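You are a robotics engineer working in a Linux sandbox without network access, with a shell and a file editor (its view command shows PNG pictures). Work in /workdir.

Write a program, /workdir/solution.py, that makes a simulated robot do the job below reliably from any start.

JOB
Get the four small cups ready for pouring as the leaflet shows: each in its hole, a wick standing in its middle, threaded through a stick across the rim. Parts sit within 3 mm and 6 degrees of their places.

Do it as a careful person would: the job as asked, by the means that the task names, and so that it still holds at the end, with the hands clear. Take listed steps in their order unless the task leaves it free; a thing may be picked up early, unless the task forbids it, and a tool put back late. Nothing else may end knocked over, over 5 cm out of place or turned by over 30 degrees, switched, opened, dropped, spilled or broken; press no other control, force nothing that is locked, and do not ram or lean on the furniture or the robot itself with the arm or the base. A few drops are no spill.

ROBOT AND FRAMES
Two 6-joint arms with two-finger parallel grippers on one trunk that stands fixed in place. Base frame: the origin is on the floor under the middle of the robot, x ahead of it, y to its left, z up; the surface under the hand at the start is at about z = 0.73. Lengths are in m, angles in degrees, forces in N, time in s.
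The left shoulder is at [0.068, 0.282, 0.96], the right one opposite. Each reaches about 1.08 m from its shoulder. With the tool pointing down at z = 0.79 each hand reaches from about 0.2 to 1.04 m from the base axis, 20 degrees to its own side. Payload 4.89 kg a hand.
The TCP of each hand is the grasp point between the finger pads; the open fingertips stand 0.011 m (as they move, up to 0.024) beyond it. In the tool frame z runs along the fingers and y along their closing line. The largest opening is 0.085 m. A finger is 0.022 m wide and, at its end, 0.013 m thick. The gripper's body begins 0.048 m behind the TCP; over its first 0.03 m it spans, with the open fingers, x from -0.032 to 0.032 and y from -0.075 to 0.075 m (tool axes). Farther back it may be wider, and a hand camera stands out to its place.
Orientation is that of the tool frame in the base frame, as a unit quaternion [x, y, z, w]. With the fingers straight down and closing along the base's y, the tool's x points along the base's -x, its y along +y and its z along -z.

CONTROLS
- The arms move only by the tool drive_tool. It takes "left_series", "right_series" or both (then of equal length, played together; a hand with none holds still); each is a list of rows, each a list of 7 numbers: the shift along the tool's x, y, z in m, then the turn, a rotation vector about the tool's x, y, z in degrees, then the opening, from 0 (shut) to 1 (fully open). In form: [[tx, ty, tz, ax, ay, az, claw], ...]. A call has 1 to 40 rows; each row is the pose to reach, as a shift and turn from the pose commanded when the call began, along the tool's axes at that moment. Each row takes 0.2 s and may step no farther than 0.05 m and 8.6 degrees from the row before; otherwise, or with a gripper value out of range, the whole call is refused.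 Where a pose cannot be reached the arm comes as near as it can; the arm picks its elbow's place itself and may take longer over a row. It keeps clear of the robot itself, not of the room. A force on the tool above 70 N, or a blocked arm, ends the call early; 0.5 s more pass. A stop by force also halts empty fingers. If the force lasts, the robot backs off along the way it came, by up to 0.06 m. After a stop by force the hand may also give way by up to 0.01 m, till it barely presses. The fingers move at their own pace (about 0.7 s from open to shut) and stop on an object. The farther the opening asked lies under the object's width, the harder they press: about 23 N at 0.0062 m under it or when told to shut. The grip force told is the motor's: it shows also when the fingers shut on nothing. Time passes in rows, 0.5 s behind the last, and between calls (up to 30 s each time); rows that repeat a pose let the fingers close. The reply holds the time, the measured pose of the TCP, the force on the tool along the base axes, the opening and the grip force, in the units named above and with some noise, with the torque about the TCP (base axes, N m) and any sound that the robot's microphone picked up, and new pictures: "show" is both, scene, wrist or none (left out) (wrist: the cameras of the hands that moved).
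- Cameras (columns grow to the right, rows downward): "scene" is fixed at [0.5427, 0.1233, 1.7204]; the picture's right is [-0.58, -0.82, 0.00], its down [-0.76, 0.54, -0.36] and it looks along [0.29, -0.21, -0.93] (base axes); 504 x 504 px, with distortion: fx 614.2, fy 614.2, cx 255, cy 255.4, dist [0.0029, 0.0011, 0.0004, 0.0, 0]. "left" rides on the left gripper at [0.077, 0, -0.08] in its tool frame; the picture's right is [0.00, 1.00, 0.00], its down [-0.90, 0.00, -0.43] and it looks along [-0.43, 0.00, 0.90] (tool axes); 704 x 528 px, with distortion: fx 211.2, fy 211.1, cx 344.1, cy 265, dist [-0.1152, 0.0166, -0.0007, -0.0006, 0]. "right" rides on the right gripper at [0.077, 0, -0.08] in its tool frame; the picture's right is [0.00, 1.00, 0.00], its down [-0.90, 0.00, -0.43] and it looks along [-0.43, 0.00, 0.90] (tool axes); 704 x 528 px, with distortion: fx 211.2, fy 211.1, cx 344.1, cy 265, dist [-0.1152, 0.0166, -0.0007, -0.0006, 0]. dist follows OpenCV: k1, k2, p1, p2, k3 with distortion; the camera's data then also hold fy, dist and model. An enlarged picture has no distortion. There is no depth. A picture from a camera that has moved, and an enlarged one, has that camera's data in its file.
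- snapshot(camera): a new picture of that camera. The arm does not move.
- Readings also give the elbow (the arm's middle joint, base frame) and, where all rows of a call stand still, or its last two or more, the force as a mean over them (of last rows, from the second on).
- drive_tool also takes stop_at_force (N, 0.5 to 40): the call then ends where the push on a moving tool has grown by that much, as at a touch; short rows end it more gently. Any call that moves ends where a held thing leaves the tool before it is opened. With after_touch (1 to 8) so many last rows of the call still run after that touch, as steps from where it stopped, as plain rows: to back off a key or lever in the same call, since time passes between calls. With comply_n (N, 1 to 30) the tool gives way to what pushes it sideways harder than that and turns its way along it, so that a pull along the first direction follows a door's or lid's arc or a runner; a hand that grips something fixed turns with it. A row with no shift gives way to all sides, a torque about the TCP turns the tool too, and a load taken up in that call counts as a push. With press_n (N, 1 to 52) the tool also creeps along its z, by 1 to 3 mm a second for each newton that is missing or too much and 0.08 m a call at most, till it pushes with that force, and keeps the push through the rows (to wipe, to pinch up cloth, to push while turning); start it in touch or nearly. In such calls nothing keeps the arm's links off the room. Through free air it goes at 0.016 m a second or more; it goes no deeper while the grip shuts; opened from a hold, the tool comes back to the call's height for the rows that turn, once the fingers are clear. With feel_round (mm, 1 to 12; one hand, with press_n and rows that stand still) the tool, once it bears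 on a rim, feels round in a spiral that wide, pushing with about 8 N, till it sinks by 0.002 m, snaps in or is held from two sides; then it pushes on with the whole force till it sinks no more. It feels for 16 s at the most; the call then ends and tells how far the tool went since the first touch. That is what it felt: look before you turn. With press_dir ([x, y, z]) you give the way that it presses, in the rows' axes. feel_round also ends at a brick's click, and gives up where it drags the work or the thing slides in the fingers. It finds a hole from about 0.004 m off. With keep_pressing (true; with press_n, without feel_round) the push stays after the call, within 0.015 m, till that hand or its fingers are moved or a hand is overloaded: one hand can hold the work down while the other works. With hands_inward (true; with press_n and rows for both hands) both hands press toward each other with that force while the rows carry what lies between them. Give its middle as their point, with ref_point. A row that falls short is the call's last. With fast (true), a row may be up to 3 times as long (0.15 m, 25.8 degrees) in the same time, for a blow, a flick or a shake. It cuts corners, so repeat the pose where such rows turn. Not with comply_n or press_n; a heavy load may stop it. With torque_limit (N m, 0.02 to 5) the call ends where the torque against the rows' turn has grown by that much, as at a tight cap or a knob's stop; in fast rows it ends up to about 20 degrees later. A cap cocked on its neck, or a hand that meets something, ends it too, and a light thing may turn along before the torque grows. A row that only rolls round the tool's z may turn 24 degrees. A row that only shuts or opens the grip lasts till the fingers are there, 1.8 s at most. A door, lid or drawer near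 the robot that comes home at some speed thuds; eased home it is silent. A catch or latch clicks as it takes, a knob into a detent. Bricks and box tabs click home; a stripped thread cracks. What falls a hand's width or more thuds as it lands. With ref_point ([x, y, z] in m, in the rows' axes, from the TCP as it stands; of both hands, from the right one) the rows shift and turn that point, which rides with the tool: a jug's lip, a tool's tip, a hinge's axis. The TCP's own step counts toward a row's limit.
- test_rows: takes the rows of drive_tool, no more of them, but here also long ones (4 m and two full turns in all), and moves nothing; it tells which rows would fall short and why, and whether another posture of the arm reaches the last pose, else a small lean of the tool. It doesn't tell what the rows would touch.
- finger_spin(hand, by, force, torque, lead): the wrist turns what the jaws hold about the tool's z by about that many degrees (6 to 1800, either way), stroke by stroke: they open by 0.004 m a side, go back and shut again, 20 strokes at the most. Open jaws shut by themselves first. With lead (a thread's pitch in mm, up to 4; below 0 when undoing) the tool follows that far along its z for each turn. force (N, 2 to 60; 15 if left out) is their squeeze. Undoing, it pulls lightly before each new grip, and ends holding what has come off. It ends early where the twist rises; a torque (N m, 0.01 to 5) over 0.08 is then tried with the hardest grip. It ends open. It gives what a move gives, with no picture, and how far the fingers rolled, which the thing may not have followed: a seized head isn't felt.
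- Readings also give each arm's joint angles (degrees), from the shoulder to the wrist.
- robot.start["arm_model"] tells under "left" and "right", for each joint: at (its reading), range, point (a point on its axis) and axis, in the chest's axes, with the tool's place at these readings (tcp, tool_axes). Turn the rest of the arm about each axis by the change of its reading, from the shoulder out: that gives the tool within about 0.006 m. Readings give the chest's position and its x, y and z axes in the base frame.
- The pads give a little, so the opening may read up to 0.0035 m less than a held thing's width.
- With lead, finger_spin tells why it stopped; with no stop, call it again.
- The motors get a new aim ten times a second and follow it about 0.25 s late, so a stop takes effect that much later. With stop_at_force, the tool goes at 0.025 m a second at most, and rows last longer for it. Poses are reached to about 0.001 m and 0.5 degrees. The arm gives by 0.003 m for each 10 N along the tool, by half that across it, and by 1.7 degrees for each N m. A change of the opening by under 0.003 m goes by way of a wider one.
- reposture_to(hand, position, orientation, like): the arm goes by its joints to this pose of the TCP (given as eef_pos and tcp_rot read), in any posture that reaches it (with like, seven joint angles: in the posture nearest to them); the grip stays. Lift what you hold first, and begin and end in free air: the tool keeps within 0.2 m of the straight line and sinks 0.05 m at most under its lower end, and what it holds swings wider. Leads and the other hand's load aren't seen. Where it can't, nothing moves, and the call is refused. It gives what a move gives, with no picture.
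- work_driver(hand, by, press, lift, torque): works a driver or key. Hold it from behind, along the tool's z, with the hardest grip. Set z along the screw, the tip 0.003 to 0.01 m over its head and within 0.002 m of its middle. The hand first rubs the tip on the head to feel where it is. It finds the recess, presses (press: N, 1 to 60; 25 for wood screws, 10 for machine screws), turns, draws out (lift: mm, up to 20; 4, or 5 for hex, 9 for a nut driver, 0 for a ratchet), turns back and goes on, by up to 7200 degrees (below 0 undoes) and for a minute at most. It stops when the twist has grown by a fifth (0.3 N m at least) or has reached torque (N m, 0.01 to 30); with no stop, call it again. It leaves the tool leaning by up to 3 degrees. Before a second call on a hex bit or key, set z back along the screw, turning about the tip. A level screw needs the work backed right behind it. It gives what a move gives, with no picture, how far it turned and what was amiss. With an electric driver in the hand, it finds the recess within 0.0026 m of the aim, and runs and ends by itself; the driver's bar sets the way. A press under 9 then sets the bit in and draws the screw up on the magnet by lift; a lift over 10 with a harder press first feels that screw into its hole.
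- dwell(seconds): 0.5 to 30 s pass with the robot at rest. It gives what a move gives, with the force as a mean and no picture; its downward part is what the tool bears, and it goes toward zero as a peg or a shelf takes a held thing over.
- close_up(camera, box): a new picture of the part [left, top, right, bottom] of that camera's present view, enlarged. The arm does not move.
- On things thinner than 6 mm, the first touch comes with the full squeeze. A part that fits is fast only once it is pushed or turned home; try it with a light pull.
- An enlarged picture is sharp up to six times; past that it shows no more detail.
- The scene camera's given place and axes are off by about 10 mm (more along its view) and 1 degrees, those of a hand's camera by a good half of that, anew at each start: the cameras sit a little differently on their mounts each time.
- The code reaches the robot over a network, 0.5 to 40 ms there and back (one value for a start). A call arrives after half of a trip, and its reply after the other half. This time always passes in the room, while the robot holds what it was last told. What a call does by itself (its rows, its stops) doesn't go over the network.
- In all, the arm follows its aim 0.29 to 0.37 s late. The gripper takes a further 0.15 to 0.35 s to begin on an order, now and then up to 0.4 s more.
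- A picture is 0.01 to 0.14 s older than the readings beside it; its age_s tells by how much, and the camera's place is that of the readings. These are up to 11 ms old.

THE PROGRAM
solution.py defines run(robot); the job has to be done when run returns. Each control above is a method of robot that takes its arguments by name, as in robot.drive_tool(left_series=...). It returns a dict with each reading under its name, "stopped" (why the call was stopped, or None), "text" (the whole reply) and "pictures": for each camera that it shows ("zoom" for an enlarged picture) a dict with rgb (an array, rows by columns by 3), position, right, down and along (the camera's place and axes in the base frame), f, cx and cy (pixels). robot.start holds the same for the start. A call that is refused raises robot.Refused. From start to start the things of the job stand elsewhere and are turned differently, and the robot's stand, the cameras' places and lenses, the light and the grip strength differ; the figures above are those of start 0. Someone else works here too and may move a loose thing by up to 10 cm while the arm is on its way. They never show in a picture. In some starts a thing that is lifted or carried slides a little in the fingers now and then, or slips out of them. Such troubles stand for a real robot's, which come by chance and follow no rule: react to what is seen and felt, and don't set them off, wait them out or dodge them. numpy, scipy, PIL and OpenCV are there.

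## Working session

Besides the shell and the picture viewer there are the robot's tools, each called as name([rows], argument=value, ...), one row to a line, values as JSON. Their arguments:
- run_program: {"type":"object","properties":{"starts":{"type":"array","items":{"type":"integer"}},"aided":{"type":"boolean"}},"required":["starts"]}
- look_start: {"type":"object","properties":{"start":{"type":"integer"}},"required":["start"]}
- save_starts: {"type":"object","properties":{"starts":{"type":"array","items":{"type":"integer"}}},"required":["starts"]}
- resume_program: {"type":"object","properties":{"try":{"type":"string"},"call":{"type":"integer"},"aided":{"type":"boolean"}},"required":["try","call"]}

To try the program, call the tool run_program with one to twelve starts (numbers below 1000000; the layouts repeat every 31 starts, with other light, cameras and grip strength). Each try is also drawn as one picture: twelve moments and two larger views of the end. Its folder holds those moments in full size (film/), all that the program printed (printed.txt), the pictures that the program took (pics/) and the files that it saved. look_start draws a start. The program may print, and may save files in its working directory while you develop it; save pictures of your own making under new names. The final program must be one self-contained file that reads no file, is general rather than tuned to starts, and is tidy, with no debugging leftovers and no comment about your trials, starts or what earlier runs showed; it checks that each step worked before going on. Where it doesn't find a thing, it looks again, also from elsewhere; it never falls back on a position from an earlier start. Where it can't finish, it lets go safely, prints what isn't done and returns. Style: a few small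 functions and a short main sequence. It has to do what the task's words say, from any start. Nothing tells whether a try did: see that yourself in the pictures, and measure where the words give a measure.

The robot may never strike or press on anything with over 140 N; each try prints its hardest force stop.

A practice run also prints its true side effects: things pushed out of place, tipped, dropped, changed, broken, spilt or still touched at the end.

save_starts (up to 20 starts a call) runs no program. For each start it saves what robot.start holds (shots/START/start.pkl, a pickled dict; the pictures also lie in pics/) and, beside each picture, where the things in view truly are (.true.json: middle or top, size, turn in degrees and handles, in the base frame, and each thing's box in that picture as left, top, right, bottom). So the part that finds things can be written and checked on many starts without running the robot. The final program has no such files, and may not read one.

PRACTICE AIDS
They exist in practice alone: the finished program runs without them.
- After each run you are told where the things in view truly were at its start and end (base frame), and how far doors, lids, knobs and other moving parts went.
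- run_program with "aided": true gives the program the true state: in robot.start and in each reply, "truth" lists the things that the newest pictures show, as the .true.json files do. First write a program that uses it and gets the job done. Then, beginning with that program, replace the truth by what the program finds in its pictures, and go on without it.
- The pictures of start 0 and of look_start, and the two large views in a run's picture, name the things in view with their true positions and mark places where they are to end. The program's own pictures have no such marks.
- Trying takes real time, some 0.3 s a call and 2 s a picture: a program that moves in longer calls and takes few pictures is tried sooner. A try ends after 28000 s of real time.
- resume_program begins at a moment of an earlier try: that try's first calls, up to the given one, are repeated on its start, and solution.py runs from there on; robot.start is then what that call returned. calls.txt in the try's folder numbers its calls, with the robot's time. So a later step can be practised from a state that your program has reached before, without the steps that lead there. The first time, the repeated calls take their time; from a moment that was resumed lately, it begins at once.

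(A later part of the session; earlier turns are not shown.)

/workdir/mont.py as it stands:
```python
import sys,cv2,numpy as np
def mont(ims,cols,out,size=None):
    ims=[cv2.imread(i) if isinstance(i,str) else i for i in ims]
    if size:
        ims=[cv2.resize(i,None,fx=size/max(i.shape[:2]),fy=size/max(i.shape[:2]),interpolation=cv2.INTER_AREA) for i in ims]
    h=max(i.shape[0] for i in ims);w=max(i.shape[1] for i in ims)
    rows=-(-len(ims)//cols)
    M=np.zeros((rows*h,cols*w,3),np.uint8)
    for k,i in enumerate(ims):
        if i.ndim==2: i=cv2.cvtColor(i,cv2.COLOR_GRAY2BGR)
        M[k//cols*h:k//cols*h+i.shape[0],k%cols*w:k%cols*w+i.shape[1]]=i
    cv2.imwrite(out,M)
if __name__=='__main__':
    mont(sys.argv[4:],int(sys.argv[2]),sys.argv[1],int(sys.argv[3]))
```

View /workdir/v/a.png

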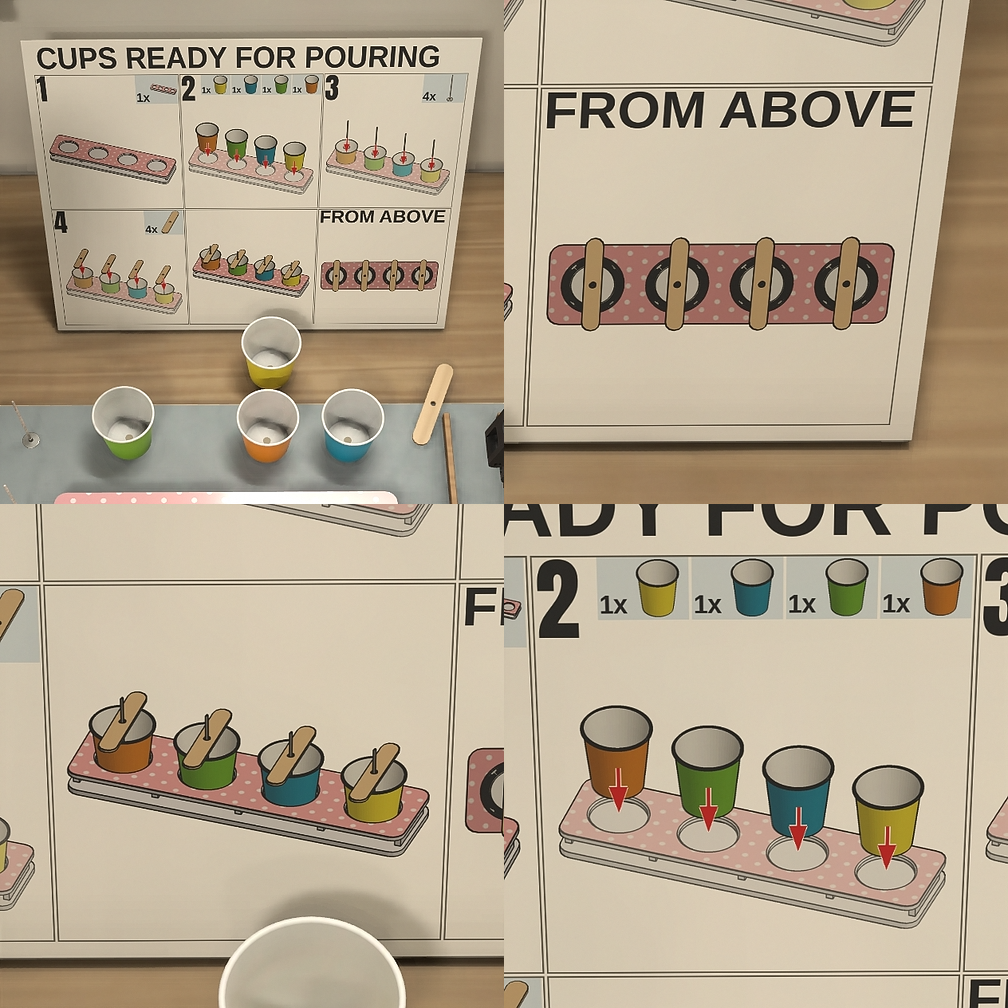

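```bash
cd /workdir; P=runs/004_start18/pics; python3 mont.py v/a.png 2 0 $P/005_right.png $P/006_zoom.png $P/007_right.png $P/009_zoom.png;  python3 mont.py v/b.png 3 600 $P/010_right.png $P/011_right.png $P/012_zoom.png $P/013_right.png $P/015_left.png $P/016_zoom.png; cat $P/009_zoom.json
```

```text
{"position": [0.768, -0.0968, 0.9306], "right": [0.0009, 1.0, -0.0008], "down": [0.9029, -0.0005, 0.4299], "along": [0.4299, -0.0012, -0.9029], "f": 916.2, "cx": 352.1, "cy": 153.7, "age_s": 0.028}
```

View /workdir/v/a.png

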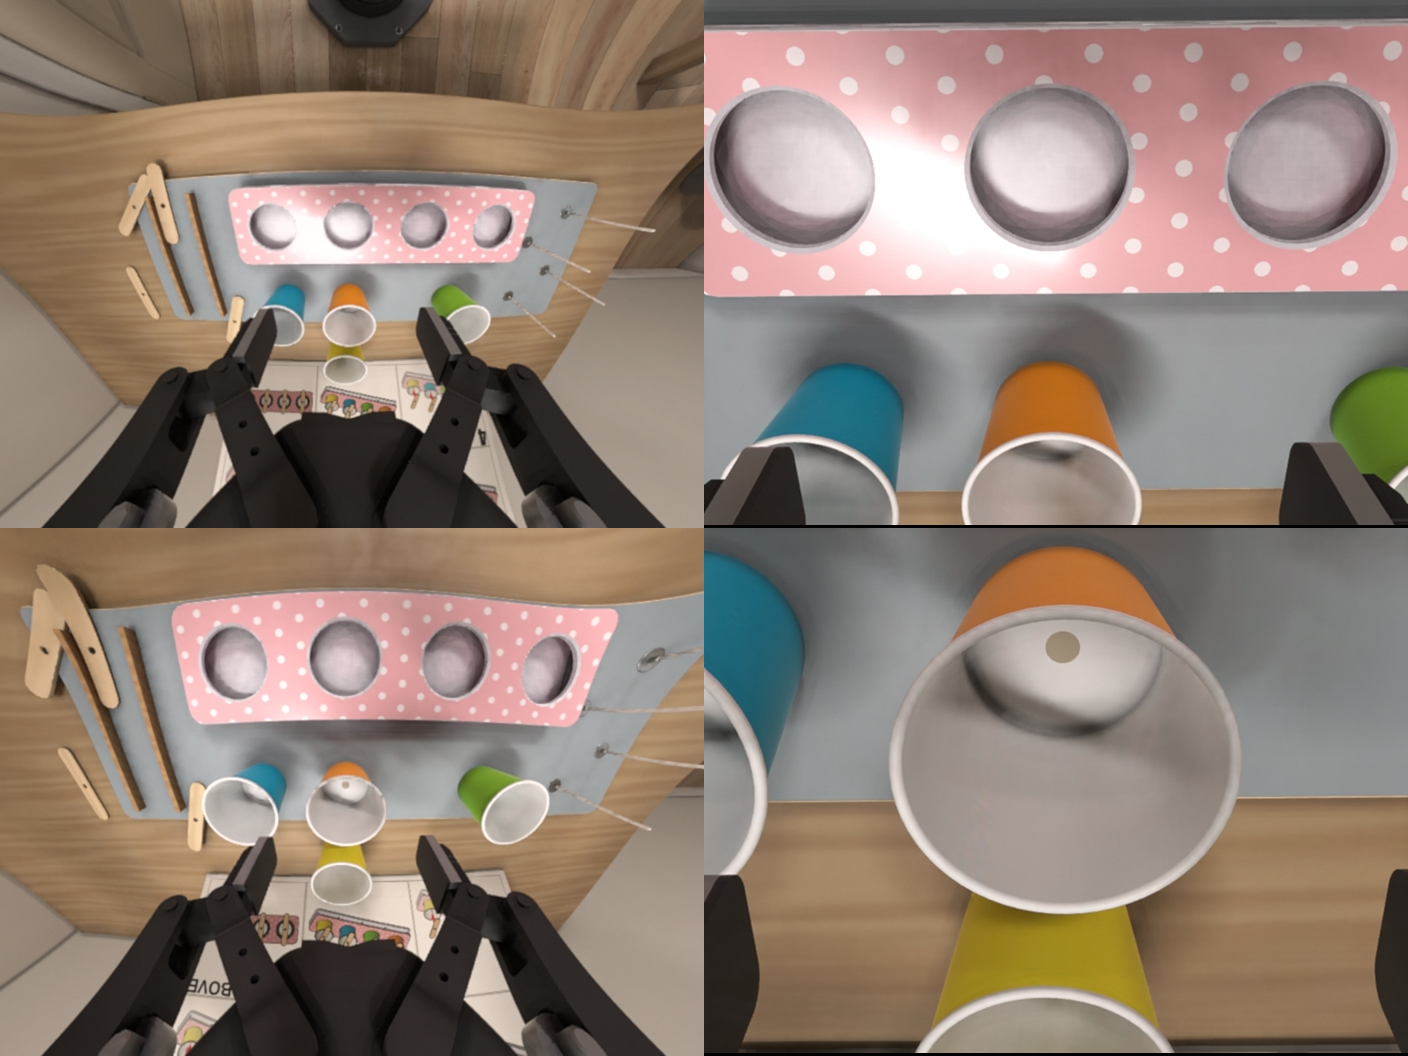

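View /workdir/v/b.png

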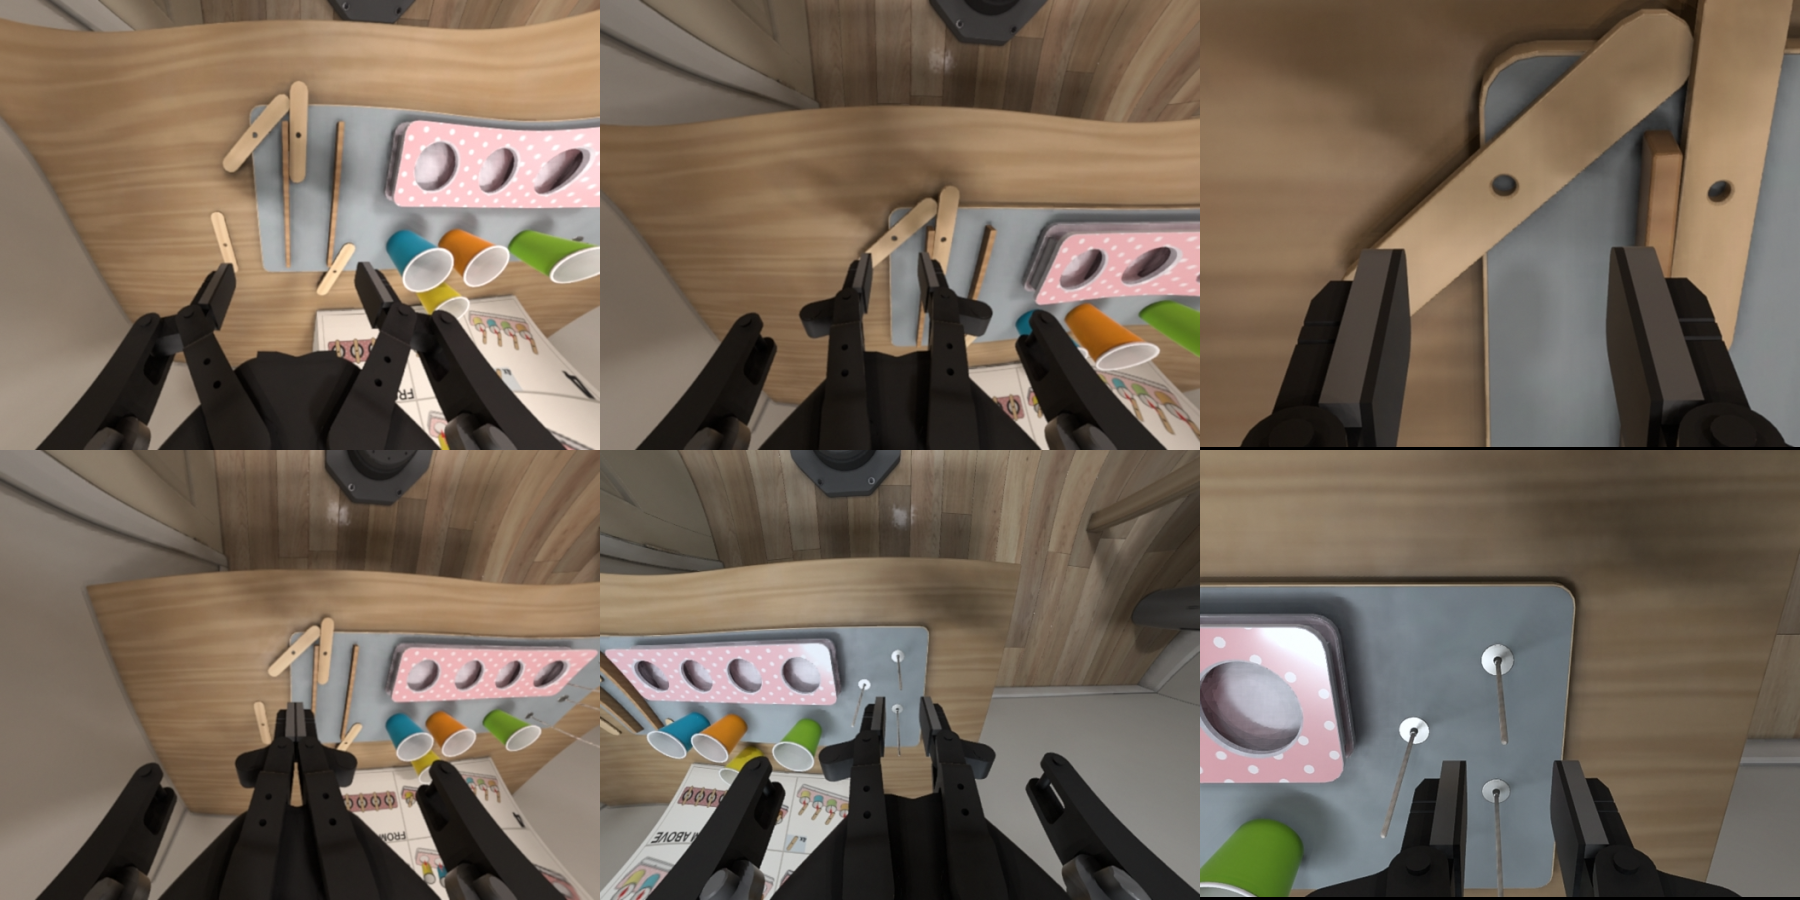

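View /workdir/runs/004_start18/film.png

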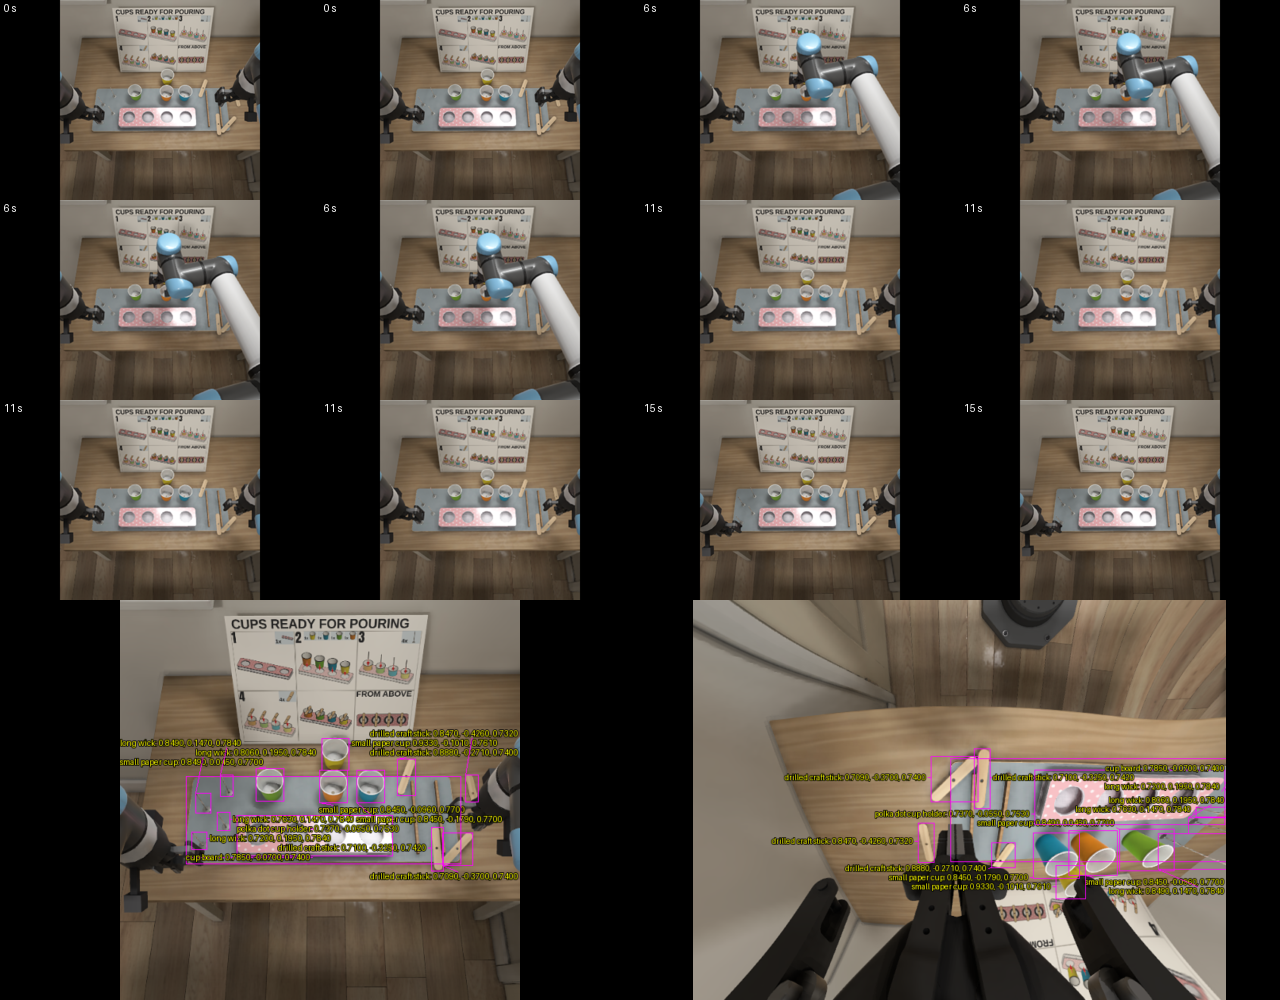

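```bash
cd /workdir; cat > base.py <<'E'
import numpy as np, pickle, os, time
from scipy.spatial.transform import Rotation as Rot
DOWN=Rot.from_quat([0,1,0,0])
def down(yaw=0,pitch=0,roll=0):
    return Rot.from_euler('z',yaw,degrees=True)*DOWN*Rot.from_euler('yx',[pitch,roll],degrees=True)
def tip(w): return 0.011+np.sqrt(0.0575**2-(w/2-0.0057)**2)-0.044
LOG=[]
class Arm:
    def __init__(s,robot,side):
        s.robot=robot;s.side=side
        s.last=robot.start
        s.w=robot.start[side+'_width']
    def read(s,k): return np.array(s.last[s.side+'_'+k])
    @property
    def p(s): return s.read('eef_pos')
    @property
    def R(s): return Rot.from_quat(s.read('tcp_rot'))
    def move(s,p=None,R=None,w=None,step=0.04,turn=8,hold=0,tag='',**kw):
        p=s.p if p is None else np.array(p,float);R=s.R if R is None else R;w=s.w if w is None else w
        d=s.R.inv().apply(p-s.p);rv=(s.R.inv()*R).as_rotvec(degrees=True)
        n=int(max(1,np.ceil(np.linalg.norm(d)/step),np.ceil(np.linalg.norm(rv)/turn)))
        rows=[[*map(float,d*i/n),*map(float,rv*i/n),float(min(1,w/0.085))] for i in range(1,n+1)]
        rows+=[rows[-1]]*hold
        s.last=s.robot.drive_tool(**{s.side+'_series':rows},**kw)
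        s.w=w
        print(tag,s.side[0],'t',s.last['clock'],'p',s.p,'err',np.round((s.p-p)*1000,1),np.round((s.R*R.inv()).as_rotvec(degrees=True),1),'w',s.read('width'),s.read('gripper_force'),'F',s.read('wrist_force'),s.last['stopped'] or '',s.last.get('sound',''))
        return s.last
    def go(s,p,R=None,**kw):
        R=s.R if R is None else R
        s.move(p,R,**kw); return s.move(p,R,hold=1,tag=' fix')
    def zoom(s,box,name):
        r=s.robot.close_up(camera=s.side,box=[int(b) for b in box])
        LOG.append(dict(name=name,pic=r['pictures']['zoom'],side=s.side,reads={k:v for k,v in s.last.items() if k.startswith(s.side)},truth=r.get('truth')))
        return r
def truth(robot,name,near):
    T=robot.snapshot(camera='scene')['truth']
    return min([t for t in T if name in t['name']],key=lambda t:np.linalg.norm(np.array(t['centre'][:2])-near[:2]))
def show(r,name,near):
    L=[t for t in r['truth'] if name in t['name']]
    if L:
        t=min(L,key=lambda t:np.linalg.norm(np.array(t['centre'][:2])-np.array(near[:2])));print('   TRUE',{k:v for k,v in t.items() if k!='box'})
E
cat > explore.py <<'E'
def run(robot):
    t0=time.time()
    R=Arm(robot,'right');L=Arm(robot,'left')
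    H=np.array([0.737,-0.005])
    for A in (R,L):
        if A is L: R.move([0.6,-0.4,1.0],down())
        for k,(yaw,pitch,roll) in enumerate([(0,-25,0),(0,10,0),(70,-15,0),(-70,-15,0),(0,-20,25),(0,-20,-25)]):
            Q=down(yaw,pitch,roll); along=Q.apply([-0.43,0,0.9]); cam=np.array([*H,0.767])-0.26*along
            A.move(cam-Q.apply([0.077,0,-0.08]),Q,hold=1)
            A.zoom([194,152,494,378],'cal')
    L.move([0.6,0.35,1.0],down())
    print('real',time.time()-t0)
    # table touch
    R.go([0.66,-0.12,0.80],down(),w=0.028)
    R.move([0.66,-0.12,0.762])
    R.move([0.66,-0.12,0.745],step=0.002,stop_at_force=2,tag='touch')
    R.move(hold=3,tag='still')
    R.move(R.p+[0,0,0.005]);R.move(R.p+[0.0003,0,0]);R.move(R.p+[0,0.0003,0]);R.move(R.p+[-0.001,-0.001,0])
    R.move([0.66,-0.12,0.88],w=0.072)
    # cup: blue to hole 3
    c=np.array([0.845,-0.129])
    R.go([*c,0.86],down());R.zoom([244,190,444,340],'cup')
    R.go([*c,0.801])
    for w in (0.060,0.056,0.052):
        R.move(w=w,hold=4,tag='squeeze')
    R.move([*c,0.85]);r=R.zoom([244,230,444,400],'cuphand');show(r,'cup',c)
    h=np.array([0.737,-0.005-0.04])
    R.go([*h,0.85]);r=R.zoom([244,230,444,400],'cuphand');show(r,'paper cup',h)
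    R.move([*h,0.82]);R.move([*h,0.795],step=0.002,stop_at_force=2,tag='seat')
    r=R.zoom([244,230,444,400],'cuphand');show(r,'paper cup',h)
    R.move(w=0.072,hold=3);R.move([*h,0.87]);r=R.zoom([244,190,444,340],'cupdone');show(r,'paper cup',h);show(r,'holder',h)
    R.move([0.7,-0.35,0.95])
    print('real',time.time()-t0)
    # wick
    w=np.array([0.72,0.245])
    L.go([*w,0.88],down(),w=0.02);L.zoom([285,225,403,345],'wick')
    L.go([*w,0.835]);L.move(w=0,hold=4);L.zoom([285,240,403,360],'wickhand')
    L.move([*w,0.92]);r=L.zoom([285,240,403,360],'wickhand');show(r,'wick',w)
    L.go([*h,0.92]);r=L.zoom([285,240,403,360],'wickhand');show(r,'wick',h)
    L.go([*h,0.855]);L.move([*h,0.83],step=0.002,stop_at_force=2,tag='wickdown');r=L.zoom([285,240,403,360],'wickin');show(r,'wick',h)
    print(L.last['text'])
    L.move(w=0.02,hold=4);L.move([*h,0.88]);r=L.zoom([285,225,403,345],'wickdone');show(r,'wick',h)
    L.move([0.6,0.35,1.0],down())
    pickle.dump(LOG,open('log.pkl','wb'))
    print('real',time.time()-t0)
E
cat base.py explore.py > solution.py
```

```text
(no output)
```

run_program(starts=[22], aided=true)

```text
start 22: the program ran to its end; ended at 100 s after 76 calls; force stops 0; side effects: none; picture: runs/005_start22/film.png
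truly, at the start (base frame, m): small paper cup middle [0.845, -0.046, 0.77], turned 0.0 degrees; long wick middle [0.72, 0.245, 0.784], turned 0.0 degrees; drilled craft stick middle [0.672, -0.24, 0.739], turned 162.0 degrees; small paper cup middle [0.845, 0.12, 0.77], turned 40.0 degrees; long wick middle [0.763, 0.197, 0.784], turned 0.0 degrees; drilled craft stick middle [0.913, -0.34, 0.737], turned -22.0 degrees; small paper cup middle [0.845, -0.129, 0.77], turned 80.0 degrees; long wick middle [0.806, 0.245, 0.784], turned 0.0 degrees; drilled craft stick middle [0.789, -0.351, 0.737], turned 78.0 degrees; small paper cup middle [0.845, 0.037, 0.77], turned 120.0 degrees; long wick middle [0.849, 0.197, 0.784], turned 0.0 degrees; drilled craft stick middle [0.927, -0.177, 0.732], turned -95.0 degrees; polka dot cup holder middle [0.737, -0.005, 0.753], turned -90.0 degrees
truly, at the end (base frame, m): small paper cup middle [0.845, -0.046, 0.77], turned 0.0 degrees; long wick middle [0.738, -0.044, 0.797], turned 0.0 degrees; drilled craft stick middle [0.672, -0.24, 0.739], turned 162.0 degrees; small paper cup middle [0.845, 0.12, 0.77], turned 40.0 degrees; long wick middle [0.763, 0.197, 0.784], turned 0.0 degrees; drilled craft stick middle [0.913, -0.34, 0.737], turned -22.0 degrees; small paper cup middle [0.738, -0.046, 0.778], turned 77.0 degrees; long wick middle [0.806, 0.245, 0.784], turned 0.0 degrees; drilled craft stick middle [0.789, -0.351, 0.737], turned 78.0 degrees; small paper cup middle [0.845, 0.037, 0.77], turned 120.0 degrees; long wick middle [0.849, 0.197, 0.784], turned 0.0 degrees; drilled craft stick middle [0.927, -0.177, 0.732], turned -95.0 degrees; cup board middle [0.785, -0.02, 0.74], turned -90.0 degrees; polka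 dot cup holder middle [0.737, -0.005, 0.753], turned -90.0 degrees
e': [0.72, 0.245, 0.867], 'size': [0.018, 0.018, 0.09], 'yaw': 0.0, 'tilt': 0, 'foot_top_z': [0.822, 0.912]}
 l t 88.3 p [ 0.7364 -0.0461  0.9189] err [-0.6 -1.1 -1.1] [0. 0. 0.] w 0.002 32.8 F [0.1 0.  0.3]  
 fix l t 89.4 p [ 0.7367 -0.044   0.9205] err [-0.3  1.   0.5] [0. 0. 0.] w 0.002 33.1 F [-0.3 -0.3  0.3]  
   TRUE {'name': 'long wick', 'centre': [0.737, -0.045, 0.87], 'size': [0.018, 0.018, 0.09], 'yaw': 0.0, 'tilt': 0, 'foot_top_z': [0.825, 0.915]}
 l t 90.5 p [ 0.7372 -0.0469  0.8564] err [ 0.2 -1.9  1.4] [0. 0. 0.] w 0.002 32.7 F [ 0.2 -0.8 -0.3]  
 fix l t 91.6 p [ 0.7377 -0.0444  0.8555] err [0.7 0.6 0.5] [0. 0. 0.] w 0.002 32.9 F [ 0.3 -0.5 -0.2]  
wickdown l t 93.4 p [ 0.7373 -0.0436  0.8475] err [ 0.3  1.4 17.5] [ 0.  -0.1  0. ] w 0.002 32.7 F [-0.9 -0.7  0.7] stopped in row 6 (left hand): the force on the tool changed by as much as was asked; the commanded pose now lies on the row's line, as far along as the tool got 
   TRUE {'name': 'long wick', 'centre': [0.738, -0.044, 0.797], 'size': [0.018, 0.018, 0.09], 'yaw': 0.0, 'tilt': 0, 'foot_top_z': [0.752, 0.842]}
clock: 93.4
left_eef_pos: [0.7373, -0.0436, 0.8475]
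left_tcp_rot: [0.0, 1.0, -0.003, 0.003]
left_wrist_force: [-0.9, -0.7, 0.7]
left_moment: [0.0, 0.02, 0.0]
left_width: 0.002
left_gripper_force: 32.7
left_joint angles: [24.9, 52.7, 0.0, 56.5, 109.6, 89.8, 25.0]
left_elbow: [0.3639, 0.2702, 1.2212]
right_eef_pos: [0.6989, -0.3505, 0.9518]
right_tcp_rot: [-0.004, 1.0, 0.0, 0.0]
right_wrist_force: [-0.1, 1.2, 0.0]
right_moment: [0.04, 0.02, 0.03]
right_width: 0.0724
right_gripper_force: 0.0
right_joint angles: [-5.8, 23.4, 0.0, 90.0, 113.5, 90.0, -6.2]
right_elbow: [0.2268, -0.4295, 1.3509]
left joints allow a turn about the tool's z of: [200.0, -150.0]
chest position: [-0.0003, -0.0, 0.9601]
chest axes: [[1.0, 0.0, 0.0], [0.0, 1.0, 0.0], [0.0, 0.0, 1.0]]
stopped in row 6 (left hand): the force on the tool changed by as much as was asked; the commanded pose now lies on the row's line, as far along as the tool got
 l t 95.8 p [ 0.7373 -0.0436  0.8476] err [0.  0.  0.1] [0. 0. 0.] w 0.0201 0.0 F [-0.5 -0.2 -1. ]  
 l t 96.7 p [ 0.7373 -0.0461  0.8803] err [ 0.3 -1.1  0.3] [0. 0. 0.] w 0.0201 0.0 F [0.3 0.2 0.2]  
   TRUE {'name': 'long wick', 'centre': [0.738, -0.044, 0.797], 'size': [0.018, 0.018, 0.09], 'yaw': 0.0, 'tilt': 0, 'foot_top_z': [0.752, 0.842]}
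 l t 99.6 p [0.6004 0.351  1.0023] err [0.4 1.  2.3] [-0.1  0.2  0. ] w 0.0201 0.0 F [ 0.  -0.3  0. ]  
real 145.85729670524597
```

```bash
cd /workdir; cut -c1-190 runs/005_start22/printed.txt | sed -n '14,62p' | sed 's/stopped in row.*/STOP/'; cat > lg.py <<'E'
import pickle,sys,cv2
from mont import mont
L=pickle.load(open(sys.argv[1]+'/log.pkl','rb'))
a,b=int(sys.argv[2]),int(sys.argv[3])
ims=[]
for k,e in list(enumerate(L))[a:b]:
    im=e['pic']['rgb'][:,:,::-1].copy();cv2.putText(im,f"{k} {e['name']}",(5,25),0,0.9,(255,0,255),2);ims.append(im)
mont(ims,int(sys.argv[4]),'v/a.png',int(sys.argv[5]))
E
python3 lg.py runs/005_start22 12 24 4 480
```

```text
 l t 40.7 p [0.6016 0.3502 0.9975] err [ 1.6  0.2 -2.5] [-0.3  0.   0. ] w 0.0853 0.1 F [-0.5  0.4  1.1]  
real 60.139322996139526
 r t 43.2 p [ 0.6604 -0.1189  0.8001] err [0.4 1.1 0.1] [-0.2  0.3 -0.1] w 0.0284 0.1 F [ 0.4 -0.3 -0.2]  
 fix r t 44.3 p [ 0.6598 -0.121   0.8001] err [-0.2 -1.   0.1] [ 0.1 -0.3 -0.1] w 0.0284 0.0 F [ 0.  -1.3  0.4]  
 r t 45.2 p [ 0.6605 -0.1187  0.7612] err [ 0.5  1.3 -0.8] [0.  0.1 0. ] w 0.0284 0.1 F [ 0.1  0.9 -0.6]  
touch r t 47.0 p [ 0.6612 -0.1199  0.7537] err [1.2 0.1 8.7] [-0.  -0.1 -0. ] w 0.0284 0.2 F [ 0.6 -0.3  0.4] STOP
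still r t 48.5 p [ 0.6611 -0.1198  0.7537] err [-0.1  0.1  0. ] [0. 0. 0.] w 0.0284 0.0 F [ 0.4 -0.5  0. ]  
 r t 49.4 p [ 0.6611 -0.1208  0.7587] err [ 0. -1.  0.] [0. 0. 0.] w 0.0284 0.0 F [-0.4  0.7 -0.5]  
 r t 50.3 p [ 0.6613 -0.1207  0.7599] err [-0.1  0.1  1.2] [0. 0. 0.] w 0.0284 0.0 F [-0.4 -0.9  1. ]  
 r t 51.2 p [ 0.6614 -0.1207  0.7589] err [ 0.1 -0.3 -1. ] [0. 0. 0.] w 0.0284 0.0 F [0.8 0.9 0.1]  
 r t 52.1 p [ 0.6603 -0.1211  0.7591] err [-0.1  0.6  0.2] [0. 0. 0.] w 0.0284 0.0 F [-0.1  0.1 -0.3]  
 r t 53.6 p [ 0.6596 -0.1214  0.8795] err [-0.4 -1.4 -0.5] [ 0.1 -0.1  0. ] w 0.073 0.0 F [-0.2  0.4  0.3]  
 r t 55.4 p [ 0.8442 -0.1268  0.8586] err [-0.8  2.2 -1.4] [ 0.   0.2 -0.1] w 0.073 0.0 F [0.  0.9 1.4]  
 fix r t 56.5 p [ 0.8452 -0.1294  0.8601] err [ 0.2 -0.4  0.1] [ 0.   0.  -0.1] w 0.073 0.1 F [-0.4 -1.   0.5]  
 r t 57.6 p [ 0.8474 -0.1285  0.8027] err [2.4 0.5 1.7] [0. 0. 0.] w 0.073 0.0 F [ 0.1 -0.7 -0.2]  
 fix r t 58.7 p [ 0.8442 -0.1287  0.8005] err [-0.8  0.3 -0.5] [0. 0. 0.] w 0.073 0.1 F [ 0.5  0.3 -1.2]  
squeeze r t 60.8 p [ 0.8442 -0.1287  0.8005] err [0. 0. 0.] [0.  0.  0.6] w 0.061 0.0 F [ 0.3 -0.7 -0.3]  
squeeze r t 62.8 p [ 0.8442 -0.1287  0.8006] err [0.  0.  0.1] [0. 0. 0.] w 0.0571 0.4 F [-0.8 -0.3  0.8]  
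squeeze r t 64.7 p [ 0.8441 -0.1289  0.8014] err [-0.1 -0.2  0.8] [0. 0. 0.] w 0.0525 2.5 F [-0.7 -0.5  1.8]  
 r t 65.8 p [ 0.8444 -0.1298  0.848 ] err [-0.6 -0.8 -2. ] [0. 0. 0.] w 0.0522 2.0 F [-0.7  0.1  0.8]  
   TRUE {'name': 'small paper cup', 'centre': [0.845, -0.13, 0.817], 'size': [0.059, 0.058, 0.062], 'yaw': 78.0, 'tilt': 0, 'foot_top_z': [0.786, 0.848]}
 r t 67.3 p [ 0.7361 -0.0435  0.85  ] err [-0.9  1.5  0. ] [-0.1 -0.1  0. ] w 0.0522 1.5 F [-0.2  1.  -0.4]  
 fix r t 68.4 p [ 0.7375 -0.0448  0.8498] err [ 0.5  0.2 -0.2] [0. 0. 0.] w 0.0522 1.8 F [-0.5 -0.4  0.4]  
   TRUE {'name': 'small paper cup', 'centre': [0.738, -0.045, 0.819], 'size': [0.059, 0.058, 0.062], 'yaw': 78.0, 'tilt': 0, 'foot_top_z': [0.787, 0.85]}
 r t 69.4 p [ 0.737  -0.0444  0.8214] err [0.  0.6 1.4] [0. 0. 0.] w 0.0522 2.1 F [-0.2  0.1  0.6]  
seat r t 71.6 p [ 0.7382 -0.0462  0.8089] err [ 1.2 -1.2 13.9] [0. 0. 0.] w 0.0522 2.1 F [0.4 0.  0.4] STOP
   TRUE {'name': 'small paper cup', 'centre': [0.738, -0.046, 0.779], 'size': [0.059, 0.058, 0.062], 'yaw': 78.0, 'tilt': 1, 'foot_top_z': [0.747, 0.81]}
 r t 73.6 p [ 0.7381 -0.0462  0.809 ] err [-0.1  0.   0.1] [0. 0. 0.] w 0.0724 0.0 F [ 0.1 -0.2  0.5]  
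 r t 74.7 p [ 0.7357 -0.0439  0.8697] err [-1.3  1.1 -0.3] [0. 0. 0.] w 0.0724 0.1 F [ 0.2 -0.4 -0.1]  
   TRUE {'name': 'small paper cup', 'centre': [0.738, -0.046, 0.778], 'size': [0.059, 0.058, 0.062], 'yaw': 77.0, 'tilt': 0, 'foot_top_z': [0.747, 0.809]}
   TRUE {'name': 'polka dot cup holder', 'centre': [0.737, -0.005, 0.753], 'size': [0.336, 0.086, 0.028], 'yaw': -90.0, 'tilt': 0, 'foot_top_z': [0.739, 0.767]}
 r t 77.2 p [ 0.6987 -0.3507  0.9518] err [-1.3 -0.7  1.8] [0.1 0.  0. ] w 0.0724 0.1 F [ 0.7 -0.3  0.2]  
real 110.68480682373047
 l t 78.9 p [0.721  0.2439 0.8816] err [ 1.  -1.1  1.6] [0.2 0.1 0. ] w 0.02 0.0 F [0.1 0.1 0.2]  
 fix l t 80.0 p [0.72   0.2461 0.8796] err [ 0.   1.1 -0.4] [-0.3 -0.2  0. ] w 0.02 0.0 F [-1.   0.6  0. ]  
 l t 81.2 p [0.7195 0.2447 0.8354] err [-0.5 -0.3  0.4] [0. 0. 0.] w 0.02 0.0 F [ 0.7  0.5 -0.8]  
 fix l t 82.2 p [0.7196 0.2448 0.8357] err [-0.4 -0.2  0.7] [0. 0. 0.] w 0.02 0.1 F [ 0.3 -0.2  0.3]  
 l t 84.5 p [0.7196 0.245  0.8346] err [ 0.   0.2 -1.1] [0. 0. 0.] w 0.002 32.6 F [ 0.3 -0.5 -0.5]  
 l t 85.9 p [0.7196 0.2455 0.918 ] err [-0.4  0.5 -2. ] [0. 0. 0.] w 0.002 32.9 F [-0.9  0.  -0.2]  
   TRUE {'name': 'long wick', 'centre': [0.72, 0.245, 0.867], 'size': [0.018, 0.018, 0.09], 'yaw': 0.0, 'tilt': 0, 'foot_top_z': [0.822, 0.912]}
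 l t 88.3 p [ 0.7364 -0.0461  0.9189] err [-0.6 -1.1 -1.1] [0. 0. 0.] w 0.002 32.8 F [0.1 0.  0.3]  
 fix l t 89.4 p [ 0.7367 -0.044   0.9205] err [-0.3  1.   0.5] [0. 0. 0.] w 0.002 33.1 F [-0.3 -0.3  0.3]  
   TRUE {'name': 'long wick', 'centre': [0.737, -0.045, 0.87], 'size': [0.018, 0.018, 0.09], 'yaw': 0.0, 'tilt': 0, 'foot_top_z': [0.825, 0.915]}
 l t 90.5 p [ 0.7372 -0.0469  0.8564] err [ 0.2 -1.9  1.4] [0. 0. 0.] w 0.002 32.7 F [ 0.2 -0.8 -0.3]  
 fix l t 91.6 p [ 0.7377 -0.0444  0.8555] err [0.7 0.6 0.5] [0. 0. 0.] w 0.002 32.9 F [ 0.3 -0.5 -0.2]  
wickdown l t 93.4 p [ 0.7373 -0.0436  0.8475] err [ 0.3  1.4 17.5] [ 0.  -0.1  0. ] w 0.002 32.7 F [-0.9 -0.7  0.7] STOP
   TRUE {'name': 'long wick', 'centre': [0.738, -0.044, 0.797], 'size': [0.018, 0.018, 0.09], 'yaw': 0.0, 'tilt': 0, 'foot_top_z': [0.752, 0.842]}
clock: 93.4
left_eef_pos: [0.7373, -0.0436, 0.8475]
```

View /workdir/v/a.png

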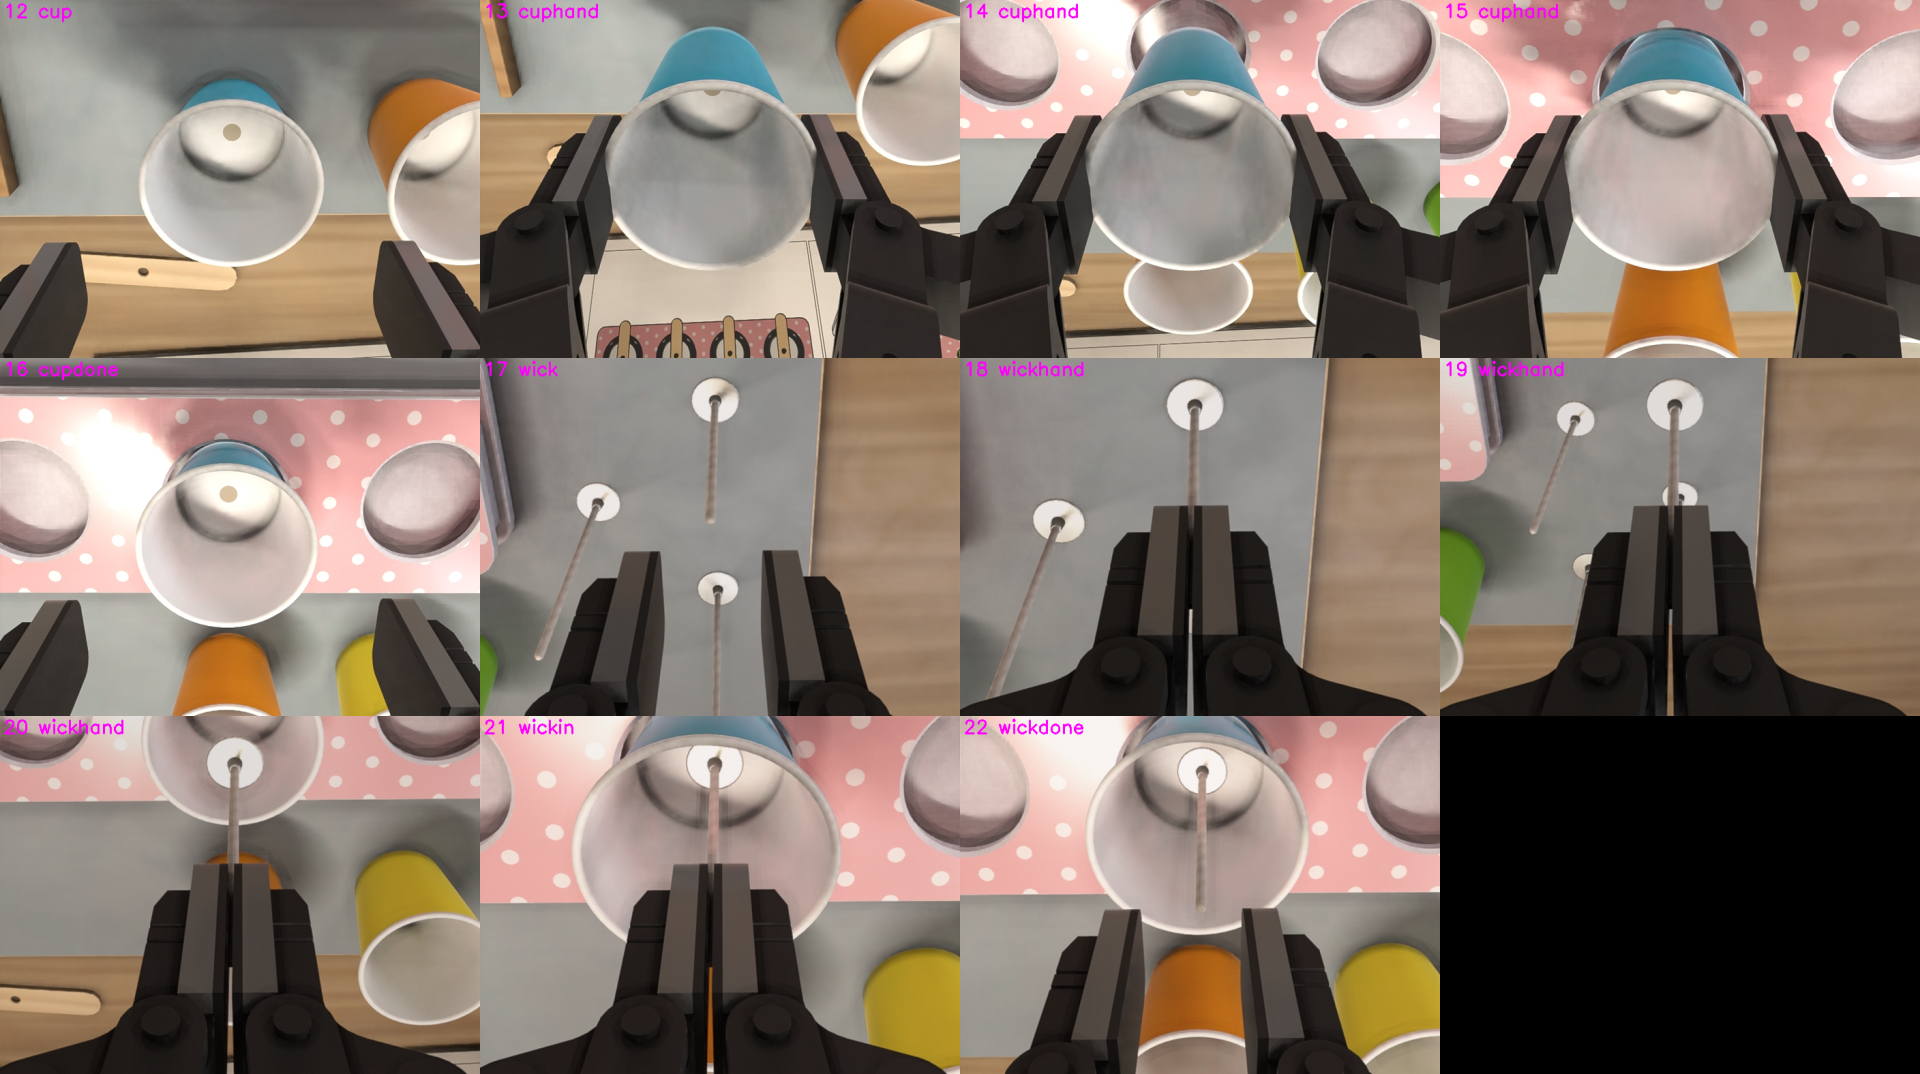

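```bash
cd /workdir; cat > explore.py <<'E'
def run(robot):
    t0=time.time()
    R=Arm(robot,'right')
    R.move([0.70,-0.25,0.88],down(),w=0.03)
    def raw(d,n=1,hold=0,**kw):
        d=DOWN.inv().apply(np.array(d)/1000)
        rows=[[*map(float,d*i/n),0,0,0,0.03/0.085] for i in range(1,n+1)];rows+=[rows[-1]]*hold
        R.last=robot.drive_tool(right_series=rows,**kw)
    p0=R.p;c=np.zeros(3)
    seq=[((0,0,0),1,4)]+[((0.4,0,0),1,0)]*3+[((-0.4,0,0),1,0)]*4+[((0,0.4,0),1,0)]*3+[((0,-0.4,0),1,0)]*4+[((0,0,-2),1,0)]*4+[((0,0,0),1,4),((0,0,-20),10,0),((0,0,0),1,4),((0,0,20),1,0),((0,0,0),1,4),((0,0,-20),1,0),((0,0,0),1,4)]
    for d,n,h in seq:
        raw(d,n,h);c+=d
        print(d,n,h,'err',np.round((R.p-p0)*1000-c,1),R.read('joint angles'),R.last['clock'])
    print('real',time.time()-t0)
    # stick flat on the table at (0.927,-0.177) is near the leaflet; take the one at (0.672,-0.24), yaw 162, tilt 9
    s=np.array([0.672,-0.24,0.739])
    Q=down(-18)
    R.go(s+[0,0,0.07],Q,w=0.03);r=R.zoom([270,210,420,330],'stick');show(r,'stick',s)
    R.go(s+[0,0,0.032],Q);R.move(s+[0,0,0.0215],step=0.002,stop_at_force=2,tag='down');r=R.zoom([270,230,420,370],'stick')
    R.move(w=0.013,hold=4,tag='grip')
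    R.move(s+[0,0,0.10]);r=R.zoom([270,230,420,370],'stickhand');show(r,'stick',s)
    h=np.array([0.738,-0.044])
    R.move([0.68,-0.2,0.89],down());R.go([h[0],h[1]-0.03,0.88],down());r=R.zoom([270,230,420,370],'stickhand');show(r,'stick',h)
    R.go([*h,0.872]);r=R.zoom([305,270,385,350],'stickhand');show(r,'stick',h)
    R.move([*h,0.855],step=0.002,stop_at_force=2,tag='thread');r=R.zoom([305,270,385,350],'thread');show(r,'stick',h);show(r,'wick',h)
    R.move([*h,0.825],step=0.002,stop_at_force=2,tag='thread');r=R.zoom([270,230,420,370],'thread');show(r,'stick',h);show(r,'wick',h)
    R.move(w=0.028,hold=3);R.move([*h,0.88]);r=R.zoom([270,210,420,330],'done');show(r,'stick',h);show(r,'wick',h)
    pickle.dump(LOG,open('log.pkl','wb'))
    print('real',time.time()-t0)
E
cat base.py explore.py > solution.py
```

```text
(no output)
```

resume_program(try="runs/005_start22", call=76, aided=true)

```text
start 22: the program ran to its end; ended at 155 s after 51 calls; force stops 0; side effects: none; picture: runs/006_start22/film.png
truly, at the start (base frame, m): small paper cup middle [0.845, -0.046, 0.77], turned 0.0 degrees; long wick middle [0.72, 0.245, 0.784], turned 0.0 degrees; drilled craft stick middle [0.672, -0.24, 0.739], turned 162.0 degrees; small paper cup middle [0.845, 0.12, 0.77], turned 40.0 degrees; long wick middle [0.763, 0.197, 0.784], turned 0.0 degrees; drilled craft stick middle [0.913, -0.34, 0.737], turned -22.0 degrees; small paper cup middle [0.845, -0.129, 0.77], turned 80.0 degrees; long wick middle [0.806, 0.245, 0.784], turned 0.0 degrees; drilled craft stick middle [0.789, -0.351, 0.737], turned 78.0 degrees; small paper cup middle [0.845, 0.037, 0.77], turned 120.0 degrees; long wick middle [0.849, 0.197, 0.784], turned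 0.0 degrees; drilled craft stick middle [0.927, -0.177, 0.732], turned -95.0 degrees; polka dot cup holder middle [0.737, -0.005, 0.753], turned -90.0 degrees
truly, at the end (base frame, m): small paper cup middle [0.845, -0.046, 0.77], turned 0.0 degrees; long wick middle [0.738, -0.045, 0.797], turned -1.0 degrees; drilled craft stick middle [0.739, -0.044, 0.811], turned 180.0 degrees; small paper cup middle [0.845, 0.12, 0.77], turned 40.0 degrees; long wick middle [0.763, 0.197, 0.784], turned 0.0 degrees; drilled craft stick middle [0.913, -0.34, 0.737], turned -22.0 degrees; small paper cup middle [0.738, -0.045, 0.778], turned 76.0 degrees; long wick middle [0.806, 0.245, 0.784], turned 0.0 degrees; drilled craft stick middle [0.789, -0.351, 0.737], turned 78.0 degrees; small paper cup middle [0.845, 0.037, 0.77], turned 120.0 degrees; long wick middle [0.849, 0.197, 0.784], turned 0.0 degrees; drilled craft stick middle [0.927, -0.177, 0.732], turned -95.0 degrees; polka dot cup holder middle [0.737, -0.005, 0.753], turned -90.0 degrees; cup board middle [0.785, -0.02, 0.74], turned -90.0 degrees; cup leaflet middle [1.07, 0.003, 0.863], turned -86.0 degrees
ze': [0.1, 0.018, 0.003], 'yaw': 162.0, 'tilt': 13, 'foot_top_z': [0.804, 0.825]}
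 r t 141.4 p [ 0.6773 -0.1996  0.8903] err [-2.7  0.4  0.3] [-0.1  0.  -0.1] w 0.0178 16.9 F [-0.4 -0.1  0.1]  
 r t 142.9 p [ 0.7387 -0.0716  0.8776] err [ 0.7  2.4 -2.4] [-0.1  0.  -0.1] w 0.0178 16.8 F [-0.4 -0.2 -0.2]  
 fix r t 144.1 p [ 0.7387 -0.075   0.8811] err [ 0.7 -1.   1.1] [-0.1  0.  -0.2] w 0.0178 17.7 F [ 0.3 -0.5 -0.3]  
   TRUE {'name': 'drilled craft stick', 'centre': [0.739, -0.075, 0.858], 'size': [0.1, 0.018, 0.003], 'yaw': 180.0, 'tilt': 13, 'foot_top_z': [0.848, 0.869]}
 r t 145.0 p [ 0.738  -0.0437  0.8727] err [0.  0.3 0.7] [-0.1  0.  -0. ] w 0.0178 17.4 F [ 0.2  0.9 -0.4]  
 fix r t 146.1 p [ 0.7381 -0.0444  0.8727] err [ 0.1 -0.4  0.7] [0. 0. 0.] w 0.0178 17.3 F [-0.7  0.4  0. ]  
   TRUE {'name': 'drilled craft stick', 'centre': [0.739, -0.044, 0.85], 'size': [0.1, 0.018, 0.003], 'yaw': 180.0, 'tilt': 13, 'foot_top_z': [0.839, 0.861]}
thread r t 148.7 p [ 0.7379 -0.0443  0.8547] err [-0.1 -0.3 -0.3] [0. 0. 0.] w 0.0178 17.5 F [0.7 0.7 0.5]  
   TRUE {'name': 'drilled craft stick', 'centre': [0.739, -0.044, 0.832], 'size': [0.1, 0.018, 0.003], 'yaw': 180.0, 'tilt': 13, 'foot_top_z': [0.821, 0.842]}
   TRUE {'name': 'long wick', 'centre': [0.738, -0.045, 0.797], 'size': [0.018, 0.018, 0.09], 'yaw': 0.0, 'tilt': 0, 'foot_top_z': [0.752, 0.842]}
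thread r t 152.0 p [ 0.7382 -0.0447  0.833 ] err [ 0.2 -0.7  8. ] [0.  0.  0.1] w 0.0178 17.4 F [0.1 0.  0.2] stopped in row 14 (right hand): the force on the tool changed by as much as was asked; the commanded pose now lies on the row's line, as far along as the tool got 
   TRUE {'name': 'drilled craft stick', 'centre': [0.739, -0.045, 0.811], 'size': [0.1, 0.018, 0.003], 'yaw': 180.0, 'tilt': 5, 'foot_top_z': [0.808, 0.814]}
   TRUE {'name': 'long wick', 'centre': [0.738, -0.045, 0.797], 'size': [0.018, 0.018, 0.09], 'yaw': 0.0, 'tilt': 0, 'foot_top_z': [0.752, 0.842]}
 r t 154.0 p [ 0.7378 -0.0438  0.8332] err [-0.4  0.9  0.2] [0.3 0.2 0.3] w 0.0286 0.0 F [ 0.6  0.2 -0.1]  
 r t 155.1 p [ 0.7375 -0.0441  0.8808] err [-0.5 -0.1  0.8] [ 0.  -0.1 -0. ] w 0.0286 0.0 F [-0.2 -0.3  0. ]  
   TRUE {'name': 'drilled craft stick', 'centre': [0.739, -0.044, 0.811], 'size': [0.1, 0.018, 0.003], 'yaw': 180.0, 'tilt': 0, 'foot_top_z': [0.809, 0.812]}
   TRUE {'name': 'long wick', 'centre': [0.738, -0.045, 0.797], 'size': [0.018, 0.018, 0.09], 'yaw': -1.0, 'tilt': 0, 'foot_top_z': [0.752, 0.842]}
real 81.25619268417358
```

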